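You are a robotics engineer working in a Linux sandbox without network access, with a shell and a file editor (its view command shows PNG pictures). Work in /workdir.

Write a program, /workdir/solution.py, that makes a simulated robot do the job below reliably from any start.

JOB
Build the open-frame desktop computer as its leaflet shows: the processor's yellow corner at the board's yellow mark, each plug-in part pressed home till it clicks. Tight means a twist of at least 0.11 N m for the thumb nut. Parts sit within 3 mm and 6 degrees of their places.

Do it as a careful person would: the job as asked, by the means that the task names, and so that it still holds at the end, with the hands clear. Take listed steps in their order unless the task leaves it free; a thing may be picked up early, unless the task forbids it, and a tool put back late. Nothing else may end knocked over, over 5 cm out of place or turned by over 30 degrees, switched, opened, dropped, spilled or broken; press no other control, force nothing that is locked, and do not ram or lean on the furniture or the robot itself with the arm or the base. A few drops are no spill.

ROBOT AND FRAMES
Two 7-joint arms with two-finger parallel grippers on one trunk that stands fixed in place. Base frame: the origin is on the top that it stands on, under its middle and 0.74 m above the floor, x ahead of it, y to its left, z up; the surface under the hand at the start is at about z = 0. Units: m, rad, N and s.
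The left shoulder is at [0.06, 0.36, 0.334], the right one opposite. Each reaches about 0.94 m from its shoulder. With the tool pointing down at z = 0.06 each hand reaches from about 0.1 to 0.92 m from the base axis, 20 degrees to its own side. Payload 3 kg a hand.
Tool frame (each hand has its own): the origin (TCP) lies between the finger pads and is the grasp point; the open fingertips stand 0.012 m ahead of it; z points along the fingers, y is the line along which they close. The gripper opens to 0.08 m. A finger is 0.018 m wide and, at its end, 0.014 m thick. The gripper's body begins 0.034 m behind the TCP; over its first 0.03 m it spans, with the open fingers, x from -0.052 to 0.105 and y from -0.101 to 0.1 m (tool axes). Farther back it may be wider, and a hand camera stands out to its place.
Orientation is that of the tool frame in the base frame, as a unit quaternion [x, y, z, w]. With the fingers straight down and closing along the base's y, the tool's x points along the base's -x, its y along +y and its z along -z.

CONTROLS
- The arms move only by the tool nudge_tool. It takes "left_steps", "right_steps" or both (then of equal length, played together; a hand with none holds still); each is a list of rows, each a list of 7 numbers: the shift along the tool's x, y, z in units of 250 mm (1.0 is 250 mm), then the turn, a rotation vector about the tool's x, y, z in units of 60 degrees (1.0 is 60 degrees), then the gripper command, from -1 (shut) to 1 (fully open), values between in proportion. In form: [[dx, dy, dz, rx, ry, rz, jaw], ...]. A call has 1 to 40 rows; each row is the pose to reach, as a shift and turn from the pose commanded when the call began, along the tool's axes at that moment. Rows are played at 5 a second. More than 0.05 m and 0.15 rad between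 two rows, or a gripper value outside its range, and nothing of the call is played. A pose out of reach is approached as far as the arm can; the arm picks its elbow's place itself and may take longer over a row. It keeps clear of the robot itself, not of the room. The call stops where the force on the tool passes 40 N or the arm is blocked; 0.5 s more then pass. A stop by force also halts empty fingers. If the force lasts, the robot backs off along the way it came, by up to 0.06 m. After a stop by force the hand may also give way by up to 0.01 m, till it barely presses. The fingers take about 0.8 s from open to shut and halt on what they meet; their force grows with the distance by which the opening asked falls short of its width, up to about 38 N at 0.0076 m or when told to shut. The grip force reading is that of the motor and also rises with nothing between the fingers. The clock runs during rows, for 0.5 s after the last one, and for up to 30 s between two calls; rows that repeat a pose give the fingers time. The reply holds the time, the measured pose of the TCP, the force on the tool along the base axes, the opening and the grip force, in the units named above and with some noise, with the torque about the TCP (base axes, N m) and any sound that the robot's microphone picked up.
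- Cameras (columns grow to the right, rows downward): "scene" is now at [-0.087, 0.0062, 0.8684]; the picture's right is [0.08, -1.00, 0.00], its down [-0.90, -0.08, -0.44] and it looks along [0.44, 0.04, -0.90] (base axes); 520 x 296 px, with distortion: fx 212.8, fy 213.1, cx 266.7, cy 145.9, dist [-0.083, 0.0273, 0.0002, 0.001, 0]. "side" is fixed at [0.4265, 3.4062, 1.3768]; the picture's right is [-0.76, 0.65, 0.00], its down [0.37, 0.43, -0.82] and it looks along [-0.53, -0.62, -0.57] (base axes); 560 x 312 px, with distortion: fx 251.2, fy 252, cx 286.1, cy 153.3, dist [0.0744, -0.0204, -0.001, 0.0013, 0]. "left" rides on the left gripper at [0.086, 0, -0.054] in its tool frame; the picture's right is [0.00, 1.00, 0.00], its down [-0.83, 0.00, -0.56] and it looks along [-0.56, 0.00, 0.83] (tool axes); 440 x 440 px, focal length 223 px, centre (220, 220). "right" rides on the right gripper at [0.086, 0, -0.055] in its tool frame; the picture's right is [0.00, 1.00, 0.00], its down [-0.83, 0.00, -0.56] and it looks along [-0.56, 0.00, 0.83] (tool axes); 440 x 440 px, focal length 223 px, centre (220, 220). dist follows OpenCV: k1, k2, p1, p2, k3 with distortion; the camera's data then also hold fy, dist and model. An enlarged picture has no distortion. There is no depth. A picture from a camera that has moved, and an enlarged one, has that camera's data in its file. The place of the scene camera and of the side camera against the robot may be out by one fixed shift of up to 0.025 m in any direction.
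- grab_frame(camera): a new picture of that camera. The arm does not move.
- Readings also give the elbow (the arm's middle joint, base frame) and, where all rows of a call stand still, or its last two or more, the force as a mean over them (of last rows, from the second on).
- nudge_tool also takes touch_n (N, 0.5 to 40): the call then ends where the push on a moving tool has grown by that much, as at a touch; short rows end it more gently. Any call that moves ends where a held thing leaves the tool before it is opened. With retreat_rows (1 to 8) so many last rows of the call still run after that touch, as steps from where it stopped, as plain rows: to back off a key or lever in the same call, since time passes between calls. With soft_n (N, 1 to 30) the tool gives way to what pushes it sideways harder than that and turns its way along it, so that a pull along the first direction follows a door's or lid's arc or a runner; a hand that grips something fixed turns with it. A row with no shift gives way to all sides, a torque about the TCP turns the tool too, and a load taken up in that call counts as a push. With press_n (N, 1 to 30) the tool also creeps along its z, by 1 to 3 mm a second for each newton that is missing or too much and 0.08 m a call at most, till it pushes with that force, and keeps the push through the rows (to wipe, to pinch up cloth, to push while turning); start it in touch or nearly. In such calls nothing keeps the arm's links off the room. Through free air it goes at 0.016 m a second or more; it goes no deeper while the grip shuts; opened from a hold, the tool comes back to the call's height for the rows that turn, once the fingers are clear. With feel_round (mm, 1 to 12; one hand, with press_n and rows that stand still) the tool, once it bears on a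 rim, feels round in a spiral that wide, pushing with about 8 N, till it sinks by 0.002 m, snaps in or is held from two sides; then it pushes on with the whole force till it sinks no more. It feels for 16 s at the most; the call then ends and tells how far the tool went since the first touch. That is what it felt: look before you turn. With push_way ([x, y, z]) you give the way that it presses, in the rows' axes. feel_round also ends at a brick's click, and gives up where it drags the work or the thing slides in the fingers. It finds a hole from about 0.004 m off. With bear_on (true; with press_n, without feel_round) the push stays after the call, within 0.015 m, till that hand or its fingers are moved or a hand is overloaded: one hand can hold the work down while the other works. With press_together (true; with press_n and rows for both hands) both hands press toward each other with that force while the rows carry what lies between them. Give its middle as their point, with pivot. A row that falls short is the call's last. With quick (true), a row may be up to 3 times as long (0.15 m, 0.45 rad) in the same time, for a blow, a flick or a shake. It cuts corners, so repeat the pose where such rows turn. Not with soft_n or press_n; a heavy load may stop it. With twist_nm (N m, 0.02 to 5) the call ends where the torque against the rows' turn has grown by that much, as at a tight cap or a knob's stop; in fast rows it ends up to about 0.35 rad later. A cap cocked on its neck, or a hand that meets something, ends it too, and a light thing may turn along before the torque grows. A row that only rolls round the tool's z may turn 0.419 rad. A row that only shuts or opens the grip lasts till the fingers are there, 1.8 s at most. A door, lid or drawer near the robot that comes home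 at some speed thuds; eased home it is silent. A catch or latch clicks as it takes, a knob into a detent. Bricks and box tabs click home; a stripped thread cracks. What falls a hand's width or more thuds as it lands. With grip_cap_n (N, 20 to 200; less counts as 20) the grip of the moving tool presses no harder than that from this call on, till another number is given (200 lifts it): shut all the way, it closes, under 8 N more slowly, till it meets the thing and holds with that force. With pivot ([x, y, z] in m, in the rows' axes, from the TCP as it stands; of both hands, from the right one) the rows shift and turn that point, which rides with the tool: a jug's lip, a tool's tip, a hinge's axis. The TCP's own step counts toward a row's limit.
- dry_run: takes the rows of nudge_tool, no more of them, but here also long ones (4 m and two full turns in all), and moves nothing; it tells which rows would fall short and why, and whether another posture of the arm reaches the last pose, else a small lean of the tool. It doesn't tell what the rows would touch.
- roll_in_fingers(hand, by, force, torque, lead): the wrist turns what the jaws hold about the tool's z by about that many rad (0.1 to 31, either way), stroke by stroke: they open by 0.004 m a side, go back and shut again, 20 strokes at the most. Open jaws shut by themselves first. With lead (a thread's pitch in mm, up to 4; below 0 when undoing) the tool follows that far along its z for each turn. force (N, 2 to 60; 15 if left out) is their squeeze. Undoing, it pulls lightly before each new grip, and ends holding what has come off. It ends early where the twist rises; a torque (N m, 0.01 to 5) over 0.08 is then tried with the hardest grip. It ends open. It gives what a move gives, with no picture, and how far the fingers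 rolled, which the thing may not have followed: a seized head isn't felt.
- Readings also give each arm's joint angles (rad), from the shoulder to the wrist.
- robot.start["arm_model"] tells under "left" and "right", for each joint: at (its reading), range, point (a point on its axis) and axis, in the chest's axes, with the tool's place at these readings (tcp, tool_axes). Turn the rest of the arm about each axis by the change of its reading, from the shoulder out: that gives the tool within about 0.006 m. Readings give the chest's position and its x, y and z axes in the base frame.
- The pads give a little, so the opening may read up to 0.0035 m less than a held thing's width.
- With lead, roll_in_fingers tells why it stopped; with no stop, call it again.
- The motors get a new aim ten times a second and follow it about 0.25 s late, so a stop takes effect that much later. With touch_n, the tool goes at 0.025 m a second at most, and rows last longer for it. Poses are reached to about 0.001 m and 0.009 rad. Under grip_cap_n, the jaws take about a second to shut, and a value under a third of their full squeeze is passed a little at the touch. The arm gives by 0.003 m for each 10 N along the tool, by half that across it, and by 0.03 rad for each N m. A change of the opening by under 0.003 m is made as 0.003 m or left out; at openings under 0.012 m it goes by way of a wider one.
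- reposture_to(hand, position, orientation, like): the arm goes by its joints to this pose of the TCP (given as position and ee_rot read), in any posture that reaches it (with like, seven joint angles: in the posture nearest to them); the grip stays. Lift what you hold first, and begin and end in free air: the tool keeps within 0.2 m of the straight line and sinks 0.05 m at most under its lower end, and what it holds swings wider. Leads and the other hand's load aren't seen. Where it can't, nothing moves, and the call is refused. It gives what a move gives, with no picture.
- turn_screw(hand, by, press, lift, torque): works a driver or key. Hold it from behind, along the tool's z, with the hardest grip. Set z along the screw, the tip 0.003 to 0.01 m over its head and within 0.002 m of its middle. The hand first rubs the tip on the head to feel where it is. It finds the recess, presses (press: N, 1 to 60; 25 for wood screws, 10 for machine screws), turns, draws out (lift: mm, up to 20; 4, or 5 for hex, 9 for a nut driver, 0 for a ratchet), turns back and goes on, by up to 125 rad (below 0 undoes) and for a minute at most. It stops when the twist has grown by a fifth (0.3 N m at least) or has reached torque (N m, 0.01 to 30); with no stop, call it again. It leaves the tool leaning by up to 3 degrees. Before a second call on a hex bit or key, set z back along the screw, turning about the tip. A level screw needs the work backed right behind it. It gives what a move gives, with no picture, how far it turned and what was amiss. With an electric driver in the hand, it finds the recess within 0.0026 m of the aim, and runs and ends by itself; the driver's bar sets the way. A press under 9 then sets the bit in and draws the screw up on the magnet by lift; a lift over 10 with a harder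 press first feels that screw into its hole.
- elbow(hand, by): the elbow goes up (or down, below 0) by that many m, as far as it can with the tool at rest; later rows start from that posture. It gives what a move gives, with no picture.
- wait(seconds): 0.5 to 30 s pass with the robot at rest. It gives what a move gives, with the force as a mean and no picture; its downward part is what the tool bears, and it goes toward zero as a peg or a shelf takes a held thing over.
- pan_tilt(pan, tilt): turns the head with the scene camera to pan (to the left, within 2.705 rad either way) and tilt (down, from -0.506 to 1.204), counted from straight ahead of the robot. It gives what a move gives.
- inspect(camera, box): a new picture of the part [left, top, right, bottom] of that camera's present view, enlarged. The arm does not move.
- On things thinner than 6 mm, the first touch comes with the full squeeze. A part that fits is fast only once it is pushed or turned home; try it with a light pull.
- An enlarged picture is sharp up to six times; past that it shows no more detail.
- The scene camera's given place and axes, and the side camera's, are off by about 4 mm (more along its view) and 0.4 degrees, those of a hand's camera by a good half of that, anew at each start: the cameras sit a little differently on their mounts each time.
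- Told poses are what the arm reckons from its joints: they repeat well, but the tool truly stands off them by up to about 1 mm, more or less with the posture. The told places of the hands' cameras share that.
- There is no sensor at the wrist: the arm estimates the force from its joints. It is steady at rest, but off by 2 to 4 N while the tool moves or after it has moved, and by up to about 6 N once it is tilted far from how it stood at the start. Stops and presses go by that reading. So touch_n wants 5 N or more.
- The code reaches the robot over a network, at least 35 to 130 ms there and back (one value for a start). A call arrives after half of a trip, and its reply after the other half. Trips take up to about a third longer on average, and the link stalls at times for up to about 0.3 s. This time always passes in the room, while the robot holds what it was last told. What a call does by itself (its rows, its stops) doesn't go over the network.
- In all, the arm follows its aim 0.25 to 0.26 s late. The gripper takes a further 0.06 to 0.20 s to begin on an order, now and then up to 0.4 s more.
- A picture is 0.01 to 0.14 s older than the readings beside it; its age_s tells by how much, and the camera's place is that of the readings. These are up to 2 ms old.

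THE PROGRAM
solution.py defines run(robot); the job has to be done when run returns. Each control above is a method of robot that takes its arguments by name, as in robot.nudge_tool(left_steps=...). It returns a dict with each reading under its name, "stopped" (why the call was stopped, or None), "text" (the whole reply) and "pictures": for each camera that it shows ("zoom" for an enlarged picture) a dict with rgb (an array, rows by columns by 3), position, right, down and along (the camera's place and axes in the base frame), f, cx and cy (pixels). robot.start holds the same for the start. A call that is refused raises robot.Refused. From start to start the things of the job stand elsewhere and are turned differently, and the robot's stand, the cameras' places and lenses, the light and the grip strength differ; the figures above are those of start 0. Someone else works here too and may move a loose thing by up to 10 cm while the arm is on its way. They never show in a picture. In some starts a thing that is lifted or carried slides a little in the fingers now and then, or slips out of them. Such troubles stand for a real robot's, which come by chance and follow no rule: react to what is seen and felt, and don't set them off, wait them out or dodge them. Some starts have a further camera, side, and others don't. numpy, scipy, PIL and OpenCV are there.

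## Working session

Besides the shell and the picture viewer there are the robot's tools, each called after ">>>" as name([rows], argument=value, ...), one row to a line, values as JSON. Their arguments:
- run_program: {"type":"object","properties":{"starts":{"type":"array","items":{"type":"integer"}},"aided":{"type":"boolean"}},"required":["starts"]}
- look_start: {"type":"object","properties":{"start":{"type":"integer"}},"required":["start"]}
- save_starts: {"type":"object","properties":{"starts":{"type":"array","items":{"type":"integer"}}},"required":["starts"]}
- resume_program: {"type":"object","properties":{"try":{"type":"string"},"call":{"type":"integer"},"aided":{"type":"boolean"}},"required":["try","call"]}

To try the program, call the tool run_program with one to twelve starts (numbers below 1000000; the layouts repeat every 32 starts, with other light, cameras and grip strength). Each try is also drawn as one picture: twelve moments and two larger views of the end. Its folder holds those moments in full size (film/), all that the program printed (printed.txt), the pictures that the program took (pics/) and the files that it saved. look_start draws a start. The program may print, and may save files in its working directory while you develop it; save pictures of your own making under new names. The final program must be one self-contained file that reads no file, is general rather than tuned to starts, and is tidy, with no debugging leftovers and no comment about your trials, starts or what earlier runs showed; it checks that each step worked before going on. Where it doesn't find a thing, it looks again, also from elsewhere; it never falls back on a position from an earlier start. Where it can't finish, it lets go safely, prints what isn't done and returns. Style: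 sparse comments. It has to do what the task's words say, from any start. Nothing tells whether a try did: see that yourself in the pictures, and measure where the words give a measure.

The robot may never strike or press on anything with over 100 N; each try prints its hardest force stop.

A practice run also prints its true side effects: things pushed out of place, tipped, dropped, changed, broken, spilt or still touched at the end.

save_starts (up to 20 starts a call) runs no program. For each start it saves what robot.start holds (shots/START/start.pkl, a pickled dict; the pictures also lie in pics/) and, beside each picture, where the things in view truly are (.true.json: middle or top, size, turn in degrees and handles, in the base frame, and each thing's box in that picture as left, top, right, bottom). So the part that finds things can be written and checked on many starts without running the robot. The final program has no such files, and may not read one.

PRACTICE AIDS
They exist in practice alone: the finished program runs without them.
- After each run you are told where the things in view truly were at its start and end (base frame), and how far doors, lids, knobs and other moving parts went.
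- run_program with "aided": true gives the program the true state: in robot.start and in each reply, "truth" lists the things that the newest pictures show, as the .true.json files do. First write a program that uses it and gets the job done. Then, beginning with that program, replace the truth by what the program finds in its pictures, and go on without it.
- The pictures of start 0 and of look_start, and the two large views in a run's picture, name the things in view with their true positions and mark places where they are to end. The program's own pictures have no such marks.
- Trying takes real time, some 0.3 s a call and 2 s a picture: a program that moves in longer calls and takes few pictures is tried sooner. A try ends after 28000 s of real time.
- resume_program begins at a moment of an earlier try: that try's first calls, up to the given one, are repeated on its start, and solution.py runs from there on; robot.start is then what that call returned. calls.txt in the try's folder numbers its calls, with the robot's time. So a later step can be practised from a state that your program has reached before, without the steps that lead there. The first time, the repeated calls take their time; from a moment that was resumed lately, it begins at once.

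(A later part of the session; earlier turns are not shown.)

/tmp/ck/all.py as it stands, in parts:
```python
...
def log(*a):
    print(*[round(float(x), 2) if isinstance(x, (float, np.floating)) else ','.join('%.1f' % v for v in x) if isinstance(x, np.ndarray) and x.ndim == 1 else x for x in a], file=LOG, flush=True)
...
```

```bash
cd /workdir; cat sh.py; cat dev/off.py; cat dev/ck.py; ls runs/049_start104 | grep -E 'base|side' | tail -12
```

```text
"""sh.py RUN pattern... : overlays of dumped fits -> v/a.png"""
import sys; sys.path.insert(0,'dev')
from off import *
ims=[]
for pat in sys.argv[2:]:
    for f in sorted(glob.glob(f'runs/{sys.argv[1]}*/{pat}*.pk')):
        sh,T0,T,vs,n=case(f)
        for v in vs:
            im=overlay(v,[(sh,T)],1.0).copy(); cv2.putText(im,os.path.basename(f)[:-3],(2,14),0,.5,(255,255,0),1); ims.append(im)
sheet(ims,'v/a.png',min(4,len(ims)),.9 if len(ims)>6 else 1)
import json,glob,os,sys,numpy as np,cv2
from scipy.spatial.transform import Rotation as Rot
def load(f):
    j=json.load(open(f[:-4]+'.json')); j['rgb']=cv2.imread(f)[:,:,::-1].copy(); j['file']=f
    for k in('position','right','down','along'): j[k]=np.array(j[k])
    return j
def camRT(c):
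    M=np.c_[c['right'],c['down'],c['along']]; U,_,V=np.linalg.svd(M); return U@V,c['position']
def session(d):
    f=sorted(glob.glob(d+'/pics/*_zoom.png')); tags=[l.split()[1:4] for l in open(d+'/printed.txt') if l.startswith('VIEW')]
    S={}
    for a,t in zip(f,tags): 
        c=load(a); c['tag']=t; S.setdefault(t[0],[]).append(c)
    return S
def sheet(ims,out,cols,scale=1):
    ims=[cv2.resize(i,None,fx=scale,fy=scale,interpolation=cv2.INTER_CUBIC if scale>1 else cv2.INTER_AREA) if scale!=1 else i for i in ims]
    h=max(i.shape[0] for i in ims);w=max(i.shape[1] for i in ims);r=(len(ims)+cols-1)//cols
    M=np.zeros((r*h,cols*w,3),np.uint8)
    for k,i in enumerate(ims): M[k//cols*h:k//cols*h+i.shape[0],k%cols*w:k%cols*w+i.shape[1]]=i if i.ndim==3 else i[...,None]
    cv2.imwrite(out,M[:,:,::-1])
def gam(im,g=.6):
    x=im/255.; x=x/max(np.percentile(x,99.5),.2); return (np.clip(x,0,1)**g*255).astype(np.uint8)
for _f in ('p0_base','p1_fit','p2_parts','p2_find','p2_stray','p3_arm','p4_hand','p5_bench','dbg'):
    if os.path.exists(f'/workdir/dev/{_f}.py'): exec(open(f'/workdir/dev/{_f}.py').read())
np.set_printoptions(suppress=True,precision=3,linewidth=170)
def camT(c):
    T=np.eye(4); T[:3,:3],p=camRT(c); T[:3,3]=p*1000; return T
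def ortho(view,T,x0,x1,y0,y1,res=.15,gridmm=10,g=.6):
    xs=np.arange(x0,x1,res); ys=np.arange(y1,y0,-res); X,Y=np.meshgrid(xs,ys)
    uv=view.project(apply(T,np.stack([X,Y,0*X],-1))).astype(np.float32)
    im=cv2.remap(gam(view.rgb,g),uv,None,cv2.INTER_CUBIC)
    if gridmm:
        ov=im.copy()
        for x in np.arange(np.ceil(x0/gridmm)*gridmm,x1,gridmm):
            u=int(round((x-x0)/res)); cv2.line(ov,(u,0),(u,im.shape[0]),(0,255,255),1); cv2.putText(im,'%d'%x,(u+2,12),0,.4,(255,255,0),1)
        for y in np.arange(np.ceil(y0/gridmm)*gridmm,y1,gridmm):
            v=int(round((y1-y)/res)); cv2.line(ov,(0,v),(im.shape[1],v),(0,255,255),1); cv2.putText(im,'%d'%y,(2,v-2),0,.4,(255,255,0),1)
        im=cv2.addWeighted(im,.75,ov,.25,0)
    return im
def bind(shape):
    """per sample: solid, vertex a, vertex b, t"""
    out=[]
    for s in shape.samples:
        so=shape.solids[int(s[14])]; best=None
        for a,b,n1,n2 in so.edges:
            if np.allclose(n1,s[6:9]) and np.allclose(n2,s[9:12]):
                t=(s[:3]-a)@(b-a)/((b-a)@(b-a))
                if -1e-6<=t<=1+1e-6 and norm(a+t*(b-a)-s[:3])<1e-5: best=(a,b,t);break
        a,b,t=best
        out.append((int(s[14]),norm(so.points-a,axis=1).argmin(),norm(so.points-b,axis=1).argmin(),t))
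    return out
def bundle(build,par,pics,T,C=None,sigC=(1e-4,)*6,sigT=(3,3,3,1,1,2),sigD=(.4,.4,.4,.08,.08,.08),ground='table',reach=(1.5,1.5,1,1,.7,.7,.5,.5,.4,.4),sigP=2.,fixed=(),D=None,step=1.5,others=None):
    """T: part pose; C: camera correction; D: per-view deviation"""
    C=np.eye(4) if C is None else C; par=dict(par); names=[k for k in par if k not in fixed]; par0=dict(par)
    views=[View(c,c['T'] if 'T' in c else camT(c),c.get('others',())) for c in pics]; told=[v.T for v in views]
    D=np.zeros((len(pics),6)) if D is None else D.copy(); totC=np.zeros(6); totT=np.zeros(6); n=len(names)
    for span in reach:
        sh=Shape(build(par),step)
        off=np.cumsum([0]+[len(s.points) for s in sh.solids])
        ia=np.zeros(len(sh.samples),int); ib=ia.copy(); tt=np.zeros(len(ia))
        for i,so in enumerate(sh.solids):
            m=np.flatnonzero(sh.samples[:,14]==i)
            if not len(m): continue
            A=np.array([e[0] for e in so.edges]);B=np.array([e[1] for e in so.edges]); P=sh.samples[m,:3]
            t=np.clip(((P[:,None]-A)*(B-A)).sum(-1)/np.maximum(((B-A)**2).sum(-1),1e-12),0,1); d=norm(A+t[...,None]*(B-A)-P[:,None],axis=-1); e=d.argmin(1)
            tt[m]=t[np.arange(len(m)),e]
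            ia[m]=off[i]+norm(so.points[None]-A[e][:,None],axis=-1).argmin(1); ib[m]=off[i]+norm(so.points[None]-B[e][:,None],axis=-1).argmin(1)
        dV=[(np.vstack([s.points for s in build({**par,k:par[k]+.01})])-sh.points)/.01 for k in names]
        sh.samples=np.c_[sh.samples,np.arange(len(ia))]
        Js=[];R=[]
        for i,v in enumerate(views):
            v.T=told[i]@C@twist(D[i])
            o=Outline(sh,T,v,ground,most=3000)
            if len(o.uv)<4: continue
            px=max(2.,span*np.median(o.scale)); st=max(1.,round(px/6)); offs,found=peaks(o,int(np.ceil(px/st)),st)
            J=np.zeros((len(offs),n+12+6*len(views))); ids=o.samples[:,15].astype(int)
            for k in range(n):
                d=dV[k][ia[ids]]*(1-tt[ids,None])+dV[k][ib[ids]]*tt[ids,None]
                if d.any(): J[:,k]=((v.project(apply(T,o.points+.01*d))-o.uv)*o.across).sum(1)/.01
            J[:,n:n+6]=o.slopes(T,T); Jc=-o.slopes(T,v.T); J[:,n+6:n+12]=Jc; J[:,n+12+6*i:n+18+6*i]=Jc
            Js.append(J);R.append(np.c_[offs,found,o.weight,np.full(len(offs),px)])
        J=np.vstack(Js);offs,found,wt,px=np.vstack(R).T
        sig=np.maximum(np.r_[[sigP]*n,sigT,sigC,np.tile(sigD,len(views))],1e-4); tot=np.r_[[par[k]-par0[k] for k in names],totT,totC,D.ravel()]
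        x=np.zeros(J.shape[1])
        for width in(1,.6,.4,.3):
            w=wt*found/(1+((offs-J@x)/(width*px))**2)**2/(.5*px)**2
            H=J.T*w@J+np.diag(sig**-2.); x=np.linalg.solve(H,J.T*w@offs-tot/sig**2)
        for k,nm in enumerate(names): par[nm]+=x[k]
        T=T@twist(x[n:n+6]); totT+=x[n:n+6]; C=C@twist(x[n+6:n+12]); totC+=x[n+6:n+12]; D+=x[n+12:].reshape(-1,6)
    sd=np.sqrt(np.diag(np.linalg.inv(H)))
    print(' '.join('%s=%.2f%s'%(k,par[k],'?' if sd[i]>.15 else '') for i,k in enumerate(names)))
    print('T',show(T),'C',np.round(untwist(C),2),'score %.2f'%((wt*found*np.exp(-((offs-J@x)/(.6*px))**2)).sum()/wt.sum()))
    for i,v in enumerate(views): v.T=told[i]@C@twist(D[i])
    return par,T,C,D,views,Shape(build(par),step)
class P_(dict):
    __getattr__=dict.__getitem__
def slotp(name,x,y,a,b,h): return {name+'x':x,name+'y':y,name+'a':a,name+'b':b,name+'h':h}
def slotb(p,n,paint,z0=0,**k): return box(p[n+'x']-p[n+'a'],p[n+'x']+p[n+'a'],p[n+'y']-p[n+'b'],p[n+'y']+p[n+'b'],z0,p[n+'h'],paint,**k)
def survey(s):
    d=(glob.glob(f'/workdir/runs/00[89]_start{s}')+glob.glob(f'/workdir/runs/*_start{s}'))[0]
    f=sorted(glob.glob(d+'/pics/*_zoom.png')); T={}
    for l in json.load(open(d+'/truth.json')):
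        for t in (l or []): T[(t['name'],tuple(t['centre']))]=t
    return [load(a) for a in f],list(T.values()),d
def pics(run):
    return {int(os.path.basename(f)[:3]):load(f) for f in sorted(glob.glob(f'/workdir/runs/{run}/pics/*_zoom.png'))}
import pickle
def case(f):
    d=pickle.load(open(f,'rb')); sh=lambda n: globals()[n].shape if isinstance(n,str) else Shape([Solid(p,c,weight=0) for p,c in n])
    vs=[View(dict(rgb=v['rgb'],f=v['f'],cx=v['c'][0]+.5,cy=v['c'][1]+.5),v['T'],[(sh(n),X) for n,X in v['others']]) for v in d['views']]
    for v in vs: v.close=True
    return sh(d['shape']),d['T0'],d['T'],vs,d['shape']
MOUNT = pose(86.0, 0, -54.5) @ pose(ry=-34.1) @ pose(rz=90)
def replay(run,use_fix=False):
    """call number -> picture dict with corrected pose T and tool pose"""
    import re,ast
    P=list(pics(run).values()); out={}; tool={}; fix={}; k=0
    for l in open(f'/workdir/runs/{run}/log.txt'):
        m=re.match(r'calibration (left|right) \[(.*?)\]',l)
        if m and use_fix: fix[m[1]]=pose(*-np.array(m[2].split(),float))
    for l in open(f'/workdir/runs/{run}/full.txt'):
        m=re.match(r'(left|right)_(position|ee_rot): (\[.*\])',l)
        if m:
            T=tool.setdefault(m[1],np.eye(4)); v=np.array(ast.literal_eval(m[3]))
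            if m[2]=='position': T[:3,3]=1000*v
            else: T[:3,:3]=Rot.from_quat(v).as_matrix()
        m=re.match(r"#(\d+) inspect \{'camera': '(\w+)'",l)
        if m:
            c=P[k]; k+=1; c['T']=camT(c)
            if m[2] in tool: c['tool']=t=tool[m[2]].copy(); c['T']=t@fix.get(m[2],np.eye(4))@inv(t)@c['T']
            out[int(m[1])]=c
    return out
import glob,os,sys
os.makedirs('/tmp/ck',exist_ok=True)
_src=''.join(open(p).read() for p in sorted(glob.glob('/workdir/dev/p[0-9]_*.py')))+'\n'+open('/workdir/dev/dev.py').read().replace("open('log.txt', 'w')","sys.stdout")
open('/tmp/ck/all.py','w').write(_src); exec(compile(_src,'/tmp/ck/all.py','exec'))
class Dummy: n=0
def state(run,label): return restore(open(f'/workdir/runs/{run}/ck_{label}.pk','rb').read(),Dummy())
exec(open('/workdir/dev/plot.py').read())
373_base.pk
379_base.pk
412_base.pk
418_base.pk
446_base.pk
452_base.pk
637_base.pk
643_base.pk
809_base.pk
815_base.pk
953_base.pk
959_base.pk
```

```bash
cd /workdir; cat dev/p1_fit.py
```

```text
# ---------------------------------------------------------------- shapes and their fit to pictures

def features(rgb):
    c = np.log(np.asarray(rgb, np.float32) + 12)
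    r, g, b = c[..., 0], c[..., 1], c[..., 2]
    return np.stack([0.3 * r + 0.5 * g + 0.2 * b, r - g, 0.5 * (r + g) - b], -1)


# Tones as `features` gives them: brightness, red against green, yellow against blue.
PAINT = dict(
    any=None, table=(4.78, 0.02, 0.06), frame=(3.97, 0, -0.05), stripe=(4.75, 0.58, 0.68), pcb=(4.25, -0.38, 0.08),
    gold=(4.7, 0.22, 0.7), cream=(5.15, 0.03, 0.13), black=(4.0, 0, 0.02), steel=(5.0, 0.03, 0.08),
    red=(4.15, 1.3, 0.8), teal=(4.2, -1.15, -0.48), orange=(4.9, 0.62, 0.87), purple=(4.4, 0.7, -0.5),
    yellow=(5.1, 0.25, 1.15), rack=(4.75, 0.32, 0.61), white=(5.38, 0.03, 0.09), blue=(4.1, -0.35, -0.6),
    green=(4.6, -0.8, 0.25), fins=(4.8, 0.03, 0.08), mouth=None, finger=None)
PAINTS = list(PAINT)
TONES = np.array([c or (0, 0, 0) for c in PAINT.values()])
KNOWN = np.array([c is not None for c in PAINT.values()])
TELLING = KNOWN & np.array([p != 'steel' for p in PAINTS])
TABLE, GOLD, FINS = (PAINTS.index(p) for p in ('table', 'gold', 'fins'))
PALE = np.array([p in ('cream', 'white') for p in PAINTS])
HALO = 1.0  # pixels by which blur may swell or shrink an outline


class Solid:
    """A convex body. Edges blunter than `crease` degrees count only where they are its outline."""

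    def __init__(self, points, paint, crease=40.0, weight=1.0):
        self.points = np.asarray(points, float)
        self.paint, self.crease, self.weight = paint, crease, weight
        hull = ConvexHull(self.points)
        planes = hull.equations
        self.planes = planes[np.unique(planes.round(5), axis=0, return_index=True)[1]]
        self.edges = []
        for i, (corners, others) in enumerate(zip(hull.simplices, hull.neighbors)):
            for k, j in enumerate(others):
                if j > i and planes[i, :3] @ planes[j, :3] < 0.99999:
                    self.edges.append((*self.points[np.delete(corners, k)], planes[i, :3], planes[j, :3]))

    def moved(self, T):
        return Solid(apply(T, self.points), self.paint, self.crease, self.weight)


def box(x0, x1, y0, y1, z0, z1, paint, bevel=0.0, **more):
    corners = np.array(list(itertools.product((x0, x1), (y0, y1), (z0, z1))), float)
    if not bevel:
        return Solid(corners, paint, **more)
    inward = np.sign(corners.mean(0) - corners) * bevel
    return Solid(np.vstack([corners + inward * m for m in 1 - np.eye(3)]), paint, crease=80.0, **more)


def prism(outline, z0, z1, paint, **more):
    return Solid([(x, y, z) for x, y in outline for z in (z0, z1)], paint, **more)


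def circle(x, y, r, n=24):
    a = np.arange(n) * 2 * np.pi / n
    return np.c_[x + r * np.cos(a), y + r * np.sin(a)]


def lathe(x, y, profile, paint, n=24, **more):
    return Solid([(*p, z) for r, z in profile for p in circle(x, y, r, n)], paint, **more)


def disc(x, y, r, z, paint, n=24, **more):
    return prism(circle(x, y, r, n), z - 0.02, z, paint, **more)


def rounded(x0, x1, y0, y1, r):
    return np.vstack([circle(x, y, r, 16) for x in (x0 + r, x1 - r) for y in (y0 + r, y1 - r)])


class Shape:
    def __init__(self, solids, step=2.0):
        self.solids = list(solids)
        self.planes = np.vstack([s.planes for s in self.solids])
        self.first = np.cumsum([0] + [len(s.planes) for s in self.solids])
        self.paint = np.array([PAINTS.index(s.paint) for s in self.solids])
        self.middles = np.array([s.points.mean(0) for s in self.solids])
        self.radii = np.array([norm(s.points - m, axis=1).max() for s, m in zip(self.solids, self.middles)])
        self.points = np.vstack([s.points for s in self.solids])
        self.middle, self.half = (self.points.min(0) + self.points.max(0)) / 2, np.ptp(self.points, axis=0) / 2
        self.radius = norm(self.points - self.middle, axis=1).max()
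        rows = []
        for i, s in enumerate(self.solids):
            for a, b, n1, n2 in s.edges:
                length = norm(b - a)
                if length > 0.25 and s.weight:
                    n = max(1, round(length / step))
                    sharp = n1 @ n2 < np.cos(np.radians(s.crease))
                    share = s.weight * min(1.0, 1.5 * length / n / step)
                    rows += [np.r_[a + (b - a) * (k + 0.5) / n, (b - a) / length, n1, n2, sharp, share, i]
                             for k in range(n)]
        self.samples = np.array(rows).reshape(-1, 15)
        self.edges = self.samples[:, :3].T.copy()

    def distance(self, P):
        """A lower bound on each point's distance; below zero inside."""
        heights = self.planes[:, :3] @ P.T + self.planes[:, 3:]
        if len(P) < 60:
            return np.maximum.reduceat(heights, self.first[:-1]).min(0)
        return np.min([heights[a:b].max(0) for a, b in zip(self.first, self.first[1:])], 0)

    def cast(self, eye, rays):
        """Distance, paint and face normal of the first hit of each unit ray."""
        far = np.full(len(rays), np.inf)
        paint, normal = np.zeros(len(rays), int), np.zeros((len(rays), 3))
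        to = self.middles - eye
        passing = (to * to).sum(1) - (rays @ to.T) ** 2 < self.radii ** 2
        for i in np.flatnonzero(passing.any(0)):
            ids = np.flatnonzero(passing[:, i])
            planes = self.planes[self.first[i]:self.first[i + 1]]
            slope = rays[ids] @ planes[:, :3].T
            t = -(planes[:, :3] @ eye + planes[:, 3]) / np.where(np.abs(slope) < 1e-9, 1e-9, slope)
            entry = np.where(slope < -1e-9, t, -np.inf)
            face, enter = entry.argmax(1), entry.max(1)
            hit = (enter < np.where(slope >= -1e-9, t, np.inf).min(1)) & (enter > 0) & (enter < far[ids])
            far[ids[hit]], paint[ids[hit]], normal[ids[hit]] = enter[hit], self.paint[i], planes[face[hit], :3]
        return far, paint, normal


class View:
    """A picture with its camera's pose T, and the (shape, pose) pairs known to stand in it."""

    def __init__(self, picture, T, others=()):
        self.rgb = np.ascontiguousarray(picture['rgb'], np.uint8)
        self.f, self.c = picture['f'], np.array([picture['cx'], picture['cy']]) - 0.5
        self.T, self.others, self.moving, self.close = T, list(others), {}, False
        self.size = np.array(self.rgb.shape[1::-1])
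        self.blurred = {}

    def tones(self, blur):
        if blur not in self.blurred:
            self.blurred[blur] = features(cv2.GaussianBlur(self.rgb.astype(np.float32), (0, 0), blur))
        return self.blurred[blur]

    def project(self, P):
        Q = apply(inv(self.T), P)
        return Q[..., :2] / np.maximum(Q[..., 2:], 1.0) * self.f + self.c

    def rays(self, uv):
        xy = (np.asarray(uv, float) - self.c) / self.f
        return unit(np.concatenate([xy, np.ones_like(xy[..., :1])], -1) @ self.T[:3, :3].T)

    def on_level(self, uv, z):
        rays = self.rays(uv)
        return self.T[:3, 3] + rays * ((z - self.T[2, 3]) / np.minimum(rays[..., 2:], -1e-3))

    def inside(self, uv, margin=2.0):
        return ((uv >= margin) & (uv <= self.size - 1 - margin)).all(-1)

    def sample(self, uv, blur=0.8):
        flat = uv.reshape(-1, 2).astype(np.float32)
        grid = np.vstack([flat, np.zeros((256 - len(flat) % 256, 2), np.float32)]).reshape(-1, 256, 2)
        out = cv2.remap(self.tones(blur), grid, None, cv2.INTER_LINEAR, borderMode=cv2.BORDER_REPLICATE)
        return out.reshape(-1, 3)[:len(flat)].reshape(*uv.shape[:-1], 3)

    def cast(self, uv, things):
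        rays = self.rays(uv)
        far, paint = np.full(len(rays), np.inf), np.zeros(len(rays), int)
        normal, which = np.zeros((len(rays), 3)), np.full(len(rays), -1)
        for i, (shape, T) in enumerate(things):
            d, p, n = shape.cast(apply(inv(T), self.T[:3, 3]), rays @ T[:3, :3])
            hit = d < far
            far[hit], paint[hit], normal[hit], which[hit] = d[hit], p[hit], n[hit] @ T[:3, :3].T, i
        return far, paint, normal, which


class Outline:
    """The edges that a shape at pose T shows in a view, with the change of tone expected across each."""

    def __init__(self, shape, T, view, ground='any', most=900):
        s = shape.samples
        sight = apply(inv(T), view.T[:3, 3]) - s[:, :3]
        a, b = (s[:, 6:9] * sight).sum(1) > 0, (s[:, 9:12] * sight).sum(1) > 0
        keep = ((a != b) | (a & b & (s[:, 12] > 0))) & view.inside(view.project(apply(T, s[:, :3])), 4)
        s = s[keep]
        if len(s) > most:
            s = s[np.random.default_rng(0).choice(len(s), most, replace=False)]
        P = apply(T, s[:, :3])
        uv = view.project(P)
        along = view.project(apply(T, s[:, :3] + s[:, 3:6])) - uv
        across = unit(along) @ np.array([[0.0, 1.0], [-1.0, 0.0]])
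        far = norm(P - view.T[:3, 3], axis=1)
        aside = np.maximum(0.8, 0.15 * view.f / far)[:, None] * across
        things = [(shape, T)] + view.others
        (d1, p1, n1, w1), (d2, p2, n2, w2) = (view.cast(uv + k * aside, things) for k in (-1, 1))
        slack = 1.0 + 4 * far / view.f
        own = ((w1 == 0) & (d1 < far + 3 * slack)) | ((w2 == 0) & (d2 < far + 3 * slack))
        seen = own & (view.cast(uv, things)[0] > far - 0.6) & (np.minimum(d1, d2) > far - 3 * slack)
        p1, p2 = (np.where(w < 0, PAINTS.index(ground), p) for p, w in ((p1, w1), (p2, w2)))
        flush = (p1 == p2) & ((n1 * n2).sum(1) > 0.9)
        keep = seen & ~flush & (norm(along, axis=1) > 0.3 * view.f / far)
        change = (TONES[p2] - TONES[p1]) * (KNOWN[p1] & KNOWN[p2])[:, None]
        change[:, 0] *= (PALE[p1] | PALE[p2]) & (np.abs(change[:, 0]) > 0.7)
        self.view, self.points, self.uv, self.across = view, s[keep, :3], uv[keep], across[keep]
        self.change = (unit(change) * (norm(change, axis=1) > 0.3)[:, None])[keep]
        self.glare = ((p2 == GOLD) * 1.0 - (p1 == GOLD))[keep, None]
        self.weight = (s[:, 13] * np.where(p1 == p2, 0.35, 1.0))[keep]
        if view.close and keep.any():
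            evened = self.weight / ((self.across @ self.across.T) ** 8 @ self.weight + 6) ** 0.7
            self.weight = evened * self.weight.sum() / evened.sum()
        self.scale = (view.f / far)[keep]
        self.outward = ((w1 == 0) * 1.0 - (w2 == 0))[keep]
        self.samples = s[keep]  #dbg

    def strength(self, step):
        """How well changes of tone `step` (samples, places, 3) pass for these edges."""
        size = norm(step, axis=-1)
        agree = (step * self.change[:, None]).sum(-1) / (size + 1e-6)
        agree = np.where(self.glare * step[..., 0] > 0.8 * size, np.maximum(agree, 0.3), agree)
        signed = self.change.any(1)[:, None]
        return size * np.where(signed, np.clip(0.45 + agree, 0, 1), 1.0)

    def profile(self, reach, stride):
        k = np.arange(-reach - 1, reach + 2) * stride
        tones = self.view.sample(self.uv[:, None] + k[:, None] * self.across[:, None], round(0.7 * stride, 1))
        return self.strength(tones[:, 2:] - tones[:, :-2])

    def slopes(self, T, axes):
        """Pixels that each edge moves across itself per mm or degree of a twist in the frame `axes`."""
        P = apply(inv(axes) @ T, self.points)
        return np.stack([((self.view.project(apply(axes @ twist(0.05 * e), P)) - self.uv) * self.across).sum(1)
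                         for e in np.eye(6)], 1) / 0.05


def soft(strength):
    return strength ** 2 / (strength ** 2 + 0.12 ** 2)


def peaks(outline, reach, stride):
    r = outline.profile(reach + 1, stride)
    left, mid, right = r[:, :-2], r[:, 1:-1], r[:, 2:]
    k = np.arange(-reach, reach + 1)
    value = np.where((mid >= left) & (mid > right), mid / (mid + 0.25) * np.exp(-(k / reach) ** 2), 0)
    i, j = np.arange(len(r)), value.argmax(1)
    a, b, c = left[i, j], mid[i, j], right[i, j]
    return (k[j] + 0.5 * (c - a) / np.maximum(2 * b - a - c, 1e-6)) * stride, soft(b) * (value[i, j] > 0)


class Fit:
    def __init__(self, T, score, count):
        self.T, self.score = T, score * count / (count + 4)


def refine(shape, T, views, free, ground='any', frame=None, reach=(1.5, 0.8, 0.5, 0.4)):
    """Least-squares fit of the edges. `free`: how far the pose may be off along the six axes of `frame`."""
    free = np.maximum(np.r_[free, HALO], 1e-4)
    local = pose(*shape.middle) if frame is None else inv(T) @ frame
    total, score, count = np.zeros(7), 0.0, 0.0
    for span in reach:
        outlines = [o for o in (Outline(shape, T, v, ground) for v in views) if len(o.uv) > 3]
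        if not outlines:
            return Fit(T, 0.0, 0.0)
        axes, rows = T @ local, []
        for o in outlines:
            scale = span * np.median(o.scale)
            pixels = max(2.0, scale)
            stride = max(1.0, round(pixels / 6))
            offset, found = peaks(o, int(np.ceil(pixels / stride)), stride)
            trust = np.full(len(o.uv), min(1.0, 100 / o.weight.sum()) / (0.4 * max(1.0, scale)) ** 2)
            rows.append(np.c_[o.slopes(T, axes), o.outward, offset, found, o.weight, trust, np.full(len(o.uv), pixels)])
        rows = np.vstack(rows)
        J, (offset, found, weight, trust, pixels) = rows[:, :7], rows[:, 7:].T
        step = np.zeros(7)
        for width in (1.0, 0.6, 0.4, 0.3, 0.3):
            w = trust * weight * found / (1 + ((offset - J @ step) / (width * pixels)) ** 2) ** 2
            step = np.linalg.solve(J.T * w @ J + np.diag(free ** -2.0), J.T * w @ offset - total / free ** 2)
        T, total[:6] = rigid(axes @ twist(step[:6]) @ inv(local)), total[:6] + step[:6]
        good = found * np.exp(-((offset - J @ step) / (0.6 * pixels)) ** 2)
        score, count = (weight * good).sum() / weight.sum(), weight.sum()
    return Fit(T, score, count)


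def scan(shape, T, views, shifts, ground='any', grain=1.0, most=300):
    """Scores the shape at pose T moved by each of `shifts`; `grain` is their spacing."""
    total, count = np.zeros(len(shifts)), 8.0
    for view in views:
        o = Outline(shape, T, view, ground, most)
        if len(o.uv) < 4:
            continue
        stride = max(1.0, round(0.6 * grain * np.median(o.scale)))
        uv = view.project(apply(T, o.points)[:, None] + shifts)
        a, b = (view.sample(uv + k * stride * o.across[:, None], round(0.7 * stride, 1)) for k in (-1, 1))
        total += o.weight @ (soft(0.6 * o.strength(b - a)) * view.inside(uv))
        count += o.weight.sum()
    return total / count


def off_colour(shape, T, views):
    """How far the hues on the shape's faces are from their paints."""
    errors = []
    for view in views:
        corners = view.project(apply(T, shape.points))
        uv = np.random.default_rng(0).uniform(corners.min(0), corners.max(0), (2500, 2))
        uv = uv[view.inside(uv)]
        _, paint, _, which = view.cast(uv, [(shape, T)] + view.others)
        for p in np.unique(paint[(which == 0) & KNOWN[paint]]):
            seen = uv[(which == 0) & (paint == p)]
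            if len(seen) > 10:
                errors.append(norm(np.median(view.sample(seen), 0)[1:] - TONES[p, 1:]))
    return np.mean(errors or [1.0])


def grid(spans, grain):
    return np.array(list(itertools.product(*(np.arange(-round(s / grain), round(s / grain) + 1) * grain
                                             for s in spans))))


def search(shape, guesses, views, shifts, free, ground='any', grain=1.0, frame=None, tries=3):
    """Tries each guess at each shift and refines the best few."""
    ranked = []
    for T in guesses:
        scores = scan(shape, T, views, shifts, ground, grain)
        for _ in range(max(1, tries // len(guesses))):
            best = shifts[scores.argmax()]
            ranked.append((scores.max(), shifted(T, *best)))
            scores[norm(shifts[:, :2] - best[:2], axis=1) < 1.5 * grain] = 0
    ranked.sort(key=lambda pair: -pair[0])
    reach = tuple(r for r in (4.0, 2.5) if r < 1.6 * grain) + (1.5, 0.8, 0.5, 0.4)
    fits = [refine(shape, T, views, free, ground, frame, reach) for score, T in ranked[:tries]
            if score >= ranked[0][0] - abs(ranked[0][0]) / 2]
    return max(fits, key=lambda fit: fit.score)
```

```bash
cd /workdir; ls runs/049_start104 | grep -E '^1[34][0-9][0-9]_' | sed -n '/^13[789]/p'; python3 sh.py 049_start104 '13[789]?_base' '13[789]?_sideb'
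```

```text
1377_loc.pk
1381_loc.pk
1389_held.pk
1393_base.pk
1395_held.pk
1399_base.pk
```

View /workdir/v/a.png

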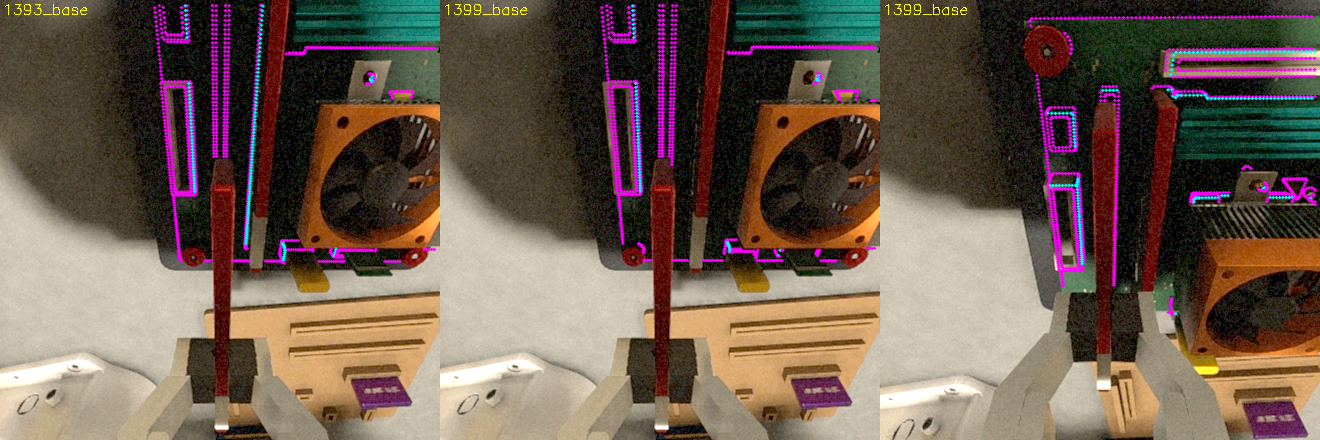

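```bash
cd /workdir; cat dev/p5_bench.py; cat dev/dev.py
```

```text
# ---------------------------------------------------------------- what is where

# How many there are of each loose part, and the score with which one usually shows.
LOOSE = {CARD: (1, 0.8), FAN: (1, 0.9), DRIVE: (1, 1.0), PAD: (1, 0.8), PROCESSOR: (1, 1.05), SINK: (1, 0.95),
         BUTTON: (1, 0.8), NUT: (4, 1.15), SPACER: (4, 1.15)}


class Thing:
    """A part at a pose; it rides with the thing or arm that it is `on`."""

    def __init__(self, part, T, on=None):
        self.part, self.local, self.on = part, T, on
        self.fitted, self.doubtful, self.origin = False, False, T

    @property
    def T(self):
        return self.local if self.on is None else self.on.T @ self.local

    @property
    def middle(self):
        return apply(self.T, self.part.shape.middle)

    @property
    def points(self):
        return apply(self.T, self.part.shape.points)

    def put(self, T, on):
        self.local, self.on = rigid(T if on is None else inv(on.T) @ T), on


class Bench:
    def __init__(self, robot):
        self.robot, self.things, self.room, self.clicks, self.sweeps = robot, [], [], 0, 0
        self.refused, self.barren = [], []  # tool poses that came to nothing; places where a part only seemed to be
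        self.arms = [Arm(robot, side, self) for side in ('left', 'right')]
        self.arms[0].other, self.arms[1].other = self.arms[::-1]
        self.bounds = np.array([(-120.0, -760.0), (760.0, 760.0)])
        self.frame = self.board = self.holder = None
        self.footing = self.add(FOOTING, pose())

    def add(self, part, T, on=None):
        self.things.append(Thing(part, T, on))
        return self.things[-1]

    def all(self, part):
        return [thing for thing in self.things if thing.part is part]

    def standing(self, *but):
        return [(thing.part.shape, thing.T) for thing in self.things
                if thing not in but and not isinstance(thing.on, Arm)]

    def walls(self):
        return [(Shape([box(*np.outer(half, (-1, 1)).ravel(), 'any')], 1e4), T) for T, half in self.room]

    def boxes(self):
        return [(T @ pose(*shape.middle), shape.half) for shape, T in self.standing()
                if shape not in (LEAFLET.shape, FOOTING.shape)]

    def dress(self, views, *but):
        """Tells the views what stands in them, leaving out what is to be looked for."""
        for view in views:
            moving = [pair for key, pair in view.moving.items() if key not in but]
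            view.others = self.standing(*but, *view.moving) + moving
        return views

    def use(self, arm):
        if not arm.other.held:
            arm.other.park()

    # ---- the first look round

    def head_view(self, frame):
        picture = self.robot.inspect(camera='scene', box=frame)['pictures']['zoom']
        return View(picture, camera_pose(picture))

    def overview(self):
        """The head camera gives the walls and the three big things."""
        self.room = [(pose(1200, 0, 0), np.array([560, 2000, 2000])), (pose(0, -1020, 0), np.array([2000, 500, 2000]))]
        for arm in self.arms:
            arm.calibrate()
        for pan, tilt in (0, 1.05), (0.12, 0.95), (-0.12, 1.15):
            self.robot.pan_tilt(pan=pan, tilt=tilt)
            close, wide = self.head_view([105, 70, 415, 246]), self.head_view([40, 0, 480, 250])
            found = {part: self.big_thing(part, close) for part in (FRAME, BOARD, STOCKED)}
            leaflet = search(LEAFLET.shape, [pose(540, 0, 0, rz=-90)], [wide], grid((160, 260, 0), 6),
                             (8, 8, 15, 0.5, 0.5, 1), 'any', 6)
            log('overview', [(p.name, round(s, 2), show(T)) for p, (s, T) in found.items()], leaflet.score, show(leaflet.T))  #dbg
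            if min(score for score, _ in found.values()) > 0.35 and leaflet.score > 0.45:
                break
        else:
            raise Trouble('the frame, the board, the card holder or the leaflet was not found')
        wide.others = [(LEAFLET.shape, leaflet.T)]
        mat = search(MAT.shape, [shifted(leaflet.T, 180)], [wide], grid((60, 60, 0), 6),
                     (8, 8, 15, 0.1, 0.1, 0.5), 'any', 6)
        self.frame, self.board = self.add(FRAME, found[FRAME][1]), self.add(BOARD, found[BOARD][1])
        self.holder = self.add(HOLDER, found[STOCKED][1])
        for part, T in IN_HOLDER:
            self.add(part, T, self.holder)
        self.leaflet = self.add(LEAFLET, pose(*leaflet.T[:2, 3], rz=-90))
        self.mat = pose(*mat.T[:2, 3])
        self.furnish()

    def big_thing(self, part, view):
        sight = Sight(view)
        T = TopView(sight, 5, self.bounds).matches(part, pose(), 1)[0][1]
        T[2, 3] = BOARD_ON_STAND if part is BOARD else 0
        fits = [refine(part.shape, T @ pose(rz=turn), [view], (8, 8, 0.1, 0.1, 0.1, 3), 'table', reach=(6, 4, 3, 2))
                for turn in (0, 90, 180, 270)]
        return max(((fit.score + 0.5 * sight.painted(part.shape, fit.T)[0], fit.T) for fit in fits),
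                   key=lambda pair: pair[0])

    def furnish(self):
        """The walls stand behind the leaflet and along the mat's right edge; the bench's far left is taken."""
        foot, y = self.leaflet.T[0, 3], self.mat[1, 3]
        self.room = [(pose(foot + 675, 0, 0), np.array([500, 2000, 2000])),
                     (pose(0, y - 1122, 0), np.array([2000, 500, 2000])),
                     (pose(0, y + 1120, 0), np.array([2000, 500, 200])),
                     (pose(*self.leaflet.T[:2, 3], ry=27) @ pose(60, 0, 148), np.array([62, 212, 152]))]
        self.bounds = np.array([(-60, y - 630), (foot + 180, y + 610)])

    def shift_all(self, x, y):
        for thing in self.frame, self.board, self.holder, self.leaflet:
            thing.put(shifted(thing.T, x, y), None)
        self.mat = shifted(self.mat, x, y)
        self.furnish()

    def sweep(self):
        """Pictures from above that cover the bench, each time from other places."""
        (x0, y0), (x1, y1) = self.bounds
        views, phase, self.sweeps = [], self.sweeps, self.sweeps + 1
        for arm in self.arms:
            self.use(arm)
            side = np.sign(arm.home[1, 3])
            rows = [y for y in np.linspace(y0 + 150, y1 - 150, 5 + phase % 2) if y * side > 0]
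            for k, y in enumerate(sorted(rows, key=abs)):
                for x in np.linspace(x0 + 170, x1 - 230, 2 + phase % 2)[::1 if k % 2 else -1]:
                    for pull in 0.4, 0.6, 0.8:
                        eye = (x + pull * (340 - x), y + pull * (250 * side - y), 470 - 40 * (phase % 3))
                        if arm.go(hand_looking(eye, (x, y, 0), 25 * (phase % 3 and (-1) ** phase))):
                            views.append(arm.look(2.0))
                            break
        return views

    def look_down(self, place, height=430.0, span=200.0, turn=0.0, aside=(0, 0)):
        """A picture from above that takes in `span` round the place."""
        stretch = {arm: abs(norm(arm.chain.points[0, :2] - place[:2]) - 400) for arm in self.arms}
        for arm in sorted(self.arms, key=lambda arm: (bool(arm.held), stretch[arm])):
            self.use(arm)
            for pull in 0.1, 0.35, 0.6, 0.85:
                eye = np.r_[(1 - pull) * place[:2] + pull * np.array([340, 0.55 * arm.home[1, 3]]) + aside, height]
                if arm.go(hand_looking(eye, place, turn)):
                    return [arm.look(np.clip(0.98 * norm(eye - place) / span, 1, 6))]
        return []

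    def survey(self):
        views = self.dress(self.look_down(self.frame.middle), self.frame)
        fit = search(FRAME.shape, [self.frame.T], views, grid((39, 39, 0), 3), (5, 5, 0.1, 0.05, 0.05, 2), 'table', 3)
        if fit.score > 0.4:
            self.shift_all(*(fit.T[:2, 3] - self.frame.T[:2, 3]))
        views = self.sweep()
        for thing, shape in (self.frame, FRAME.shape), (self.board, BOARD.shape), (self.holder, STOCKED.shape):
            self.dress(views, thing, *(t for t in self.things if t.on is thing))
            fit = search(shape, [thing.T], views, grid((15, 15, 0), 3), (5, 5, 0.1, 0.05, 0.05, 2), 'table', 3)
            log('survey', thing.part.name, round(fit.score, 2), show(fit.T), show(thing.T))  #dbg
            thing.put(fit.T, None)
        self.add(REST, shifted(self.board.T, z=-self.board.T[2, 3]))
        leads = {part: [] for part in LOOSE}
        for phase, share in enumerate((0.82, 0.78, 0.66)):
            if self.missing():
                self.gather(self.sweep() if phase else views, leads, share)
        for pad, processor in zip(self.all(PAD), self.all(PROCESSOR)):
            if PAD.shape.distance(apply(inv(pad.T), [(*processor.middle[:2], 7)]))[0] < 6:
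                processor.put(shifted(processor.T, z=14 - processor.T[2, 3]), None)

    def missing(self):
        return [part for part, (count, _) in LOOSE.items() if len(self.all(part)) < count]

    def gather(self, views, leads, share):
        """Adds the loose parts that show with that share of their usual score, the big ones first."""
        tops = [TopView(Sight(view), 2, self.bounds) for view in self.dress(views)]
        for part in self.missing():
            leads[part] += [lead for top in tops for lead in spot(top, part, part.rests)]
            for score, T in sorted(leads[part], key=lambda lead: -lead[0]):
                middle = apply(T, part.shape.middle)
                if score > share * LOOSE[part][1] and part in self.missing() and self.vacant(part, middle):
                    self.add(part, T)
                    log('found', part.name, round(score, 2), show(T))  #dbg

    def vacant(self, part, middle):
        for thing in self.things:
            if thing.part.body is not None and thing.part is not BOARD and {thing.part, part} != {PAD, PROCESSOR}:
                above = apply(inv(thing.T), (*middle[:2], thing.middle[2]))
                if (np.abs(above - thing.part.shape.middle) < thing.part.shape.half + 3).all():
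                    return False
        return not self.on_leaflet(middle)

    def on_leaflet(self, place):
        return place[0] > self.leaflet.T[0, 3] - 2 and abs(place[1] - self.leaflet.T[1, 3]) < 212

    # ---- looking again

    def look_round(self, place, span):
        height = place[2] + np.clip(1.5 * span, 230, 430)
        asides = [0.4 * height * pose(rz=turn)[:2, 0] for turn in (60, 180, 300)]
        return self.dress([view for aside in asides for view in self.look_down(place, height, span, 0, aside)])

    def likely(self, part, T):
        middle = apply(T, part.shape.middle)
        on_robot = FOOTING.shape.distance(middle[None])[0] < 0.8 * part.shape.half.min() + 8 * (part is BUTTON)
        off_bench = (np.abs(middle[:2] - self.bounds.mean(0)) > np.ptp(self.bounds, axis=0) / 2 + 10).any()
        if off_bench or self.on_leaflet(middle) or on_robot and part in DRAB:
            return 0.0
        return 0.8 ** (on_robot + sum(norm(middle - place) < 20 for place in self.barren))

    def leads(self, relief, views, part):
        """The few likeliest poses of a missing part: by its outline if it has little colour, and by its paints."""
        found, traces = [], [Trace(view, part) for view in views]
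        if part in DRAB or part is PROCESSOR:
            for top in [TopView(Sight(view), 2.5, self.bounds) for view in views]:
                found += [(2 * score - 1, T) for score, T in spot(top, part, ANY_WAY)]
        found += [settle(relief, traces, part, place, part.radius / 2 + 8, 400)[0]
                  for place in traces_on(relief, traces, part)]
        found = [(score * self.likely(part, T) ** 3, T) for score, T in found]
        found.sort(key=lambda lead: -lead[0])
        log('leads', part.name, *[np.r_[10 * score, apply(T, part.shape.middle), tilt_of(T)] for score, T in found[:6]])  #dbg
        return [T for score, T in found if score > max(0.1, 0.4 * found[0][0])]

    def seek(self, part, place=None, hints=()):
        """Looks for a missing part: at the poses `hints`, round the place where it was last, then everywhere."""
        relief, tried, leads = Relief(self.standing(), self.bounds), [], list(hints)
        for look in range(0 if place is not None else 3, 6):
            if look:
                views = self.look_round(np.r_[place[:2], 20], 50 + 120 * look) if look < 3 else self.dress(self.sweep())
                dump('seek', self.robot, views, part.shape, pose(), pose())  #dbg
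                leads = self.leads(relief, views, part)
            middles, count = [apply(T, part.shape.middle) for T in leads], len(tried)
            for middle in middles:
                if len(tried) < count + 3 and all(norm(middle - other) > 15 for _, _, other in tried):
                    views = self.look_round(middle, part.radius + 55)
                    guesses = [T for T, other in zip(leads, middles) if norm(middle - other) < 25][:4]
                    score, T = pin_down(relief, views, part, middle, guesses)
                    tried.append((score and score * self.likely(part, T), T, middle if look else middle + 99))
                    dump('pin', self.robot, views, part.shape, np.array(guesses), tried[-1][1])  #dbg
                    if tried[-1][0] > 0.8:
                        break
            score, T, _ = max(tried, key=lambda option: option[0], default=(0, None, None))
            if score > 0.8 - 0.15 * min(look, 1) - 0.03 * look:
                log('FOUND', part.name, score, show(T), apply(T, part.shape.middle))  #dbg
                thing = self.add(part, T @ overturned(part) if part.turns == 0 and T[2, 2] < 0 else T)
                thing.doubtful = score < 0.9
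                return thing
        raise Trouble(f'the {part.name} was not found')

    def find_base(self, base):
        """Looks for the frame, the board or the holder when it is not where it was; tells how far it has moved."""
        for arm in self.arms:
            arm.park()
        for turn in 0, 50, -50:
            views = self.dress(self.look_down(base.middle, 430, 260, turn), base,
                               *(t for t in self.things if t.on is base))
            guesses = [turned(base.T, base.middle, rz=angle) for angle in range(-30, 31, 3)]
            fit = search(base.part.shape, guesses, views, grid((112, 112, 0), 4), (5, 5, 0.1, 0, 0, 2), 'table', 4)
            log('find base', fit.score, show(fit.T))  #dbg
            if fit.score > 0.3:
                moved = sum(gap(base.T, fit.T))
                base.put(fit.T, base.on)
                return moved
        raise Trouble(f'the {base.part.name} was not found')


import pickle, time, traceback, json, base64, warnings
warnings.filterwarnings('ignore', 'Gimbal')
np.set_printoptions(suppress=True, precision=2, linewidth=200)
LOG = open('log.txt', 'w')
PARTS = {k: v for k, v in globals().items() if isinstance(v, Part)}
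def log(*a):
    print(*[round(float(x), 2) if isinstance(x, (float, np.floating)) else ','.join('%.1f' % v for v in x) if isinstance(x, np.ndarray) and x.ndim == 1 else x for x in a], file=LOG, flush=True)
def tilt_of(T): return np.degrees(np.arccos(np.clip(T[2, 2], -1, 1)))
def wrap(angle, period=360.0): return (angle + period / 2) % period - period / 2
def show(T):
    return np.r_[T[:3, 3], Rotation.from_matrix(T[:3, :3]).as_euler('xyz', degrees=True)]
class Spy:
    def __init__(s, robot):
        s.r = robot; s.start = robot.start; s.Refused = robot.Refused; s.n = 0; s.full = open('full.txt', 'w'); s.t = 0; s.t0 = time.time()
    def __getattr__(s, name):
        def f(**kw):
            s.n += 1
            brief = {k: (np.round(v[-1], 3).tolist(), len(v)) if k.endswith('_steps') else v for k, v in kw.items()}
            try: r = getattr(s.r, name)(**kw)
            except s.Refused as e:
                log('#%d' % s.n, name, 'REFUSED', e); print('#%d' % s.n, name, brief, 'REFUSED', e, file=s.full, flush=True); raise
            print('#%d' % s.n, name, brief, '\n' + r['text'], file=s.full, flush=True)
            s.t = r.get('t', s.t)
            if name == 'inspect' or name == 'wait' and 'heard' not in r['text'] and not r['stopped']: pass
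            else:
                extra = [l for l in r['text'].split('\n') if l and not l.startswith(('t:', 'left_', 'right_', 'chest', 'head pan', 'left joints allow', 'right joints allow', 'stops so far'))]
                side = kw.get('hand') or ('left' if 'left_steps' in kw else 'right')
                opts = {k: v for k, v in kw.items() if not k.endswith('_steps') and k not in ('hand', 'position', 'orientation', 'like')}
                if (extra or set(opts) - {'touch_n', 'pan', 'tilt'} or r['stopped']) and side + '_position' in r:
                    log('#%d' % s.n, name, opts, 'z %.1f F' % (1000 * r[side + '_position'][2]), np.array(r[side + '_contact_force']), 'Mz', r[side + '_moment'][2], 'w %.1f' % (1000 * r[side + '_grip_width']), ' | '.join(extra).replace('the force on the tool changed by as much as was asked', 'TOUCH').replace("; the commanded pose now lies on the row's line, as far along as the tool got", ' (on line)'))
            return r
        return f
def checkpoint(job, label, *_):
    import io, sys, types
    def plain(o, memo):
        if isinstance(o, Spy): return ('@', 'robot')
        if isinstance(o, Part): return ('@', [k for k, v in PARTS.items() if v is o][0])
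        if type(o).__name__ in ('Thing', 'Arm', 'Bench', 'Job', 'Chain', 'Seat', 'Grip'):
            if id(o) not in memo:
                memo[id(o)] = None; memo[id(o)] = (type(o).__name__, {k: plain(v, memo) for k, v in o.__dict__.items()})
            return ('#', id(o))
        if isinstance(o, list): return [plain(x, memo) for x in o]
        if isinstance(o, tuple): return ('()', [plain(x, memo) for x in o])
        if isinstance(o, dict): return ('{}', [(plain(k, memo), plain(v, memo)) for k, v in o.items()])
        if isinstance(o, View): return None
        return o
    memo = {}; root = plain(job, memo)
    pickle.dump((job.robot.n, root, memo), open('ck_%s.pk' % label, 'wb'))
    log('== checkpoint', label, 'call', job.robot.n, 't', job.robot.t, 'real %.0f' % (time.time() - job.robot.t0))
def restore(data, robot):
    n, root, memo = pickle.loads(data); made = {k: object.__new__(globals()[c]) for k, (c, _) in memo.items()}
    def back(o):
        if isinstance(o, list): return [back(x) for x in o]
        if isinstance(o, tuple):
            t, v = o
            return (robot if v == 'robot' else PARTS[v]) if t == '@' else made[v] if t == '#' else tuple(back(x) for x in v) if t == '()' else {back(a): back(b) for a, b in v}
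        return o
    for k, (c, d) in memo.items(): made[k].__dict__.update({a: back(b) for a, b in d.items()})
    robot.n = n
    for o in made.values():
        for a, v in dict(Bench=dict(refused=[], barren=[], sweeps=1), Job=dict(undone=[], missing=None, moves=0, fell=False), Thing=dict(doubtful=False, origin=np.eye(4)), Arm=dict(attitude=hand_down(0, 0, 0))).get(type(o).__name__, {}).items(): o.__dict__.setdefault(a, v)
    job = back(root); job.bench.footing = job.bench.things[0]
    return job
def dump(tag, robot, views, shape, T0, T):
    names = {id(p.shape): k for k, p in PARTS.items()}
    def name(sh): return names.get(id(sh)) or [(s.points, s.paint) for s in sh.solids]
    pickle.dump(dict(shape=name(shape), T0=T0, T=T, views=[dict(rgb=v.rgb, f=v.f, c=v.c, T=v.T, others=[(name(s), X) for s, X in v.others]) for v in views]), open('%03d_%s.pk' % (robot.n, tag), 'wb'))
```

```bash
cd /workdir; cat > jumps.py <<'E'
import glob,re,sys
import numpy as np
rows=[]
for f in sorted(glob.glob('runs/04[3-9]_start*/log.txt')):
    ck=None; prev=None
    for l in open(f):
        m=re.match(r'== checkpoint (\d+)',l)
        if m: ck=int(m[1])
        m=re.match(r'base (\S+) (\S+) (\S+)',l)
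        if m and ck is not None and ck<=14:
            d=np.array(m[2].split(','),float)
            rows.append((f.split('/')[1],ck,float(m[1]),d,prev))
            prev='base'
        elif l.startswith(('rise','plan')): prev=None
sec=[r for r in rows if r[4]]
print(len(rows),len(sec))
for r in sec:
    if np.hypot(*r[3][:2])>1.3: print(r[:4])
print(np.percentile([r[2] for r in rows],[1,5,25,50,75]))
E
python3 jumps.py
```

```text
771 356
('045_start64', 1, 0.38, array([-0.5,  1.9, -1.1]))
('045_start65', 1, 0.36, array([-0.2,  2.4, -2.3]))
('045_start67', 6, 0.33, array([ 0.3, -2.7, -0.3]))
('045_start67', 6, 0.37, array([ 0. , -2.3,  0.3]))
('045_start69', 3, 0.36, array([ 0.1,  1.5, -0. ]))
('045_start69', 1, 0.34, array([ 0.1,  2.5, -0. ]))
('045_start77', 3, 0.44, array([-0.3,  1.7, -1.7]))
('045_start77', 1, 0.31, array([-2.4, -0.4,  1.5]))
('045_start77', 1, 0.36, array([ 4.9, -0.6,  1.9]))
('045_start77', 1, 0.31, array([ 0.4,  4. , -0.2]))
('046_start70', 1, 0.41, array([-0.7, -3.4,  0.8]))
('046_start76', 4, 0.39, array([ 1.5,  0.1, -0.2]))
('046_start76', 2, 0.46, array([0. , 1.5, 0.2]))
('046_start78', 12, 0.43, array([-0. , -1.9, -0.6]))
('046_start79', 7, 0.48, array([ 1.3,  0.1, -0.5]))
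('049_start100', 1, 0.38, array([ 0.1,  2.3, -1.2]))
('049_start104', 4, 0.38, array([ 3.1, -0.2, -0.5]))
('049_start108', 1, 0.22, array([ 2.1, -2.3, -0. ]))
('049_start108', 1, 0.23, array([-2.4, -4.2,  0.1]))
('049_start108', 1, 0.28, array([ 5.8, -2.5,  0.8]))
('049_start108', 1, 0.38, array([0.9, 1.2, 1.5]))
('049_start98', 1, 0.45, array([-0.3, -1.5, -0.7]))
[0.327 0.36  0.42  0.46  0.5  ]
```

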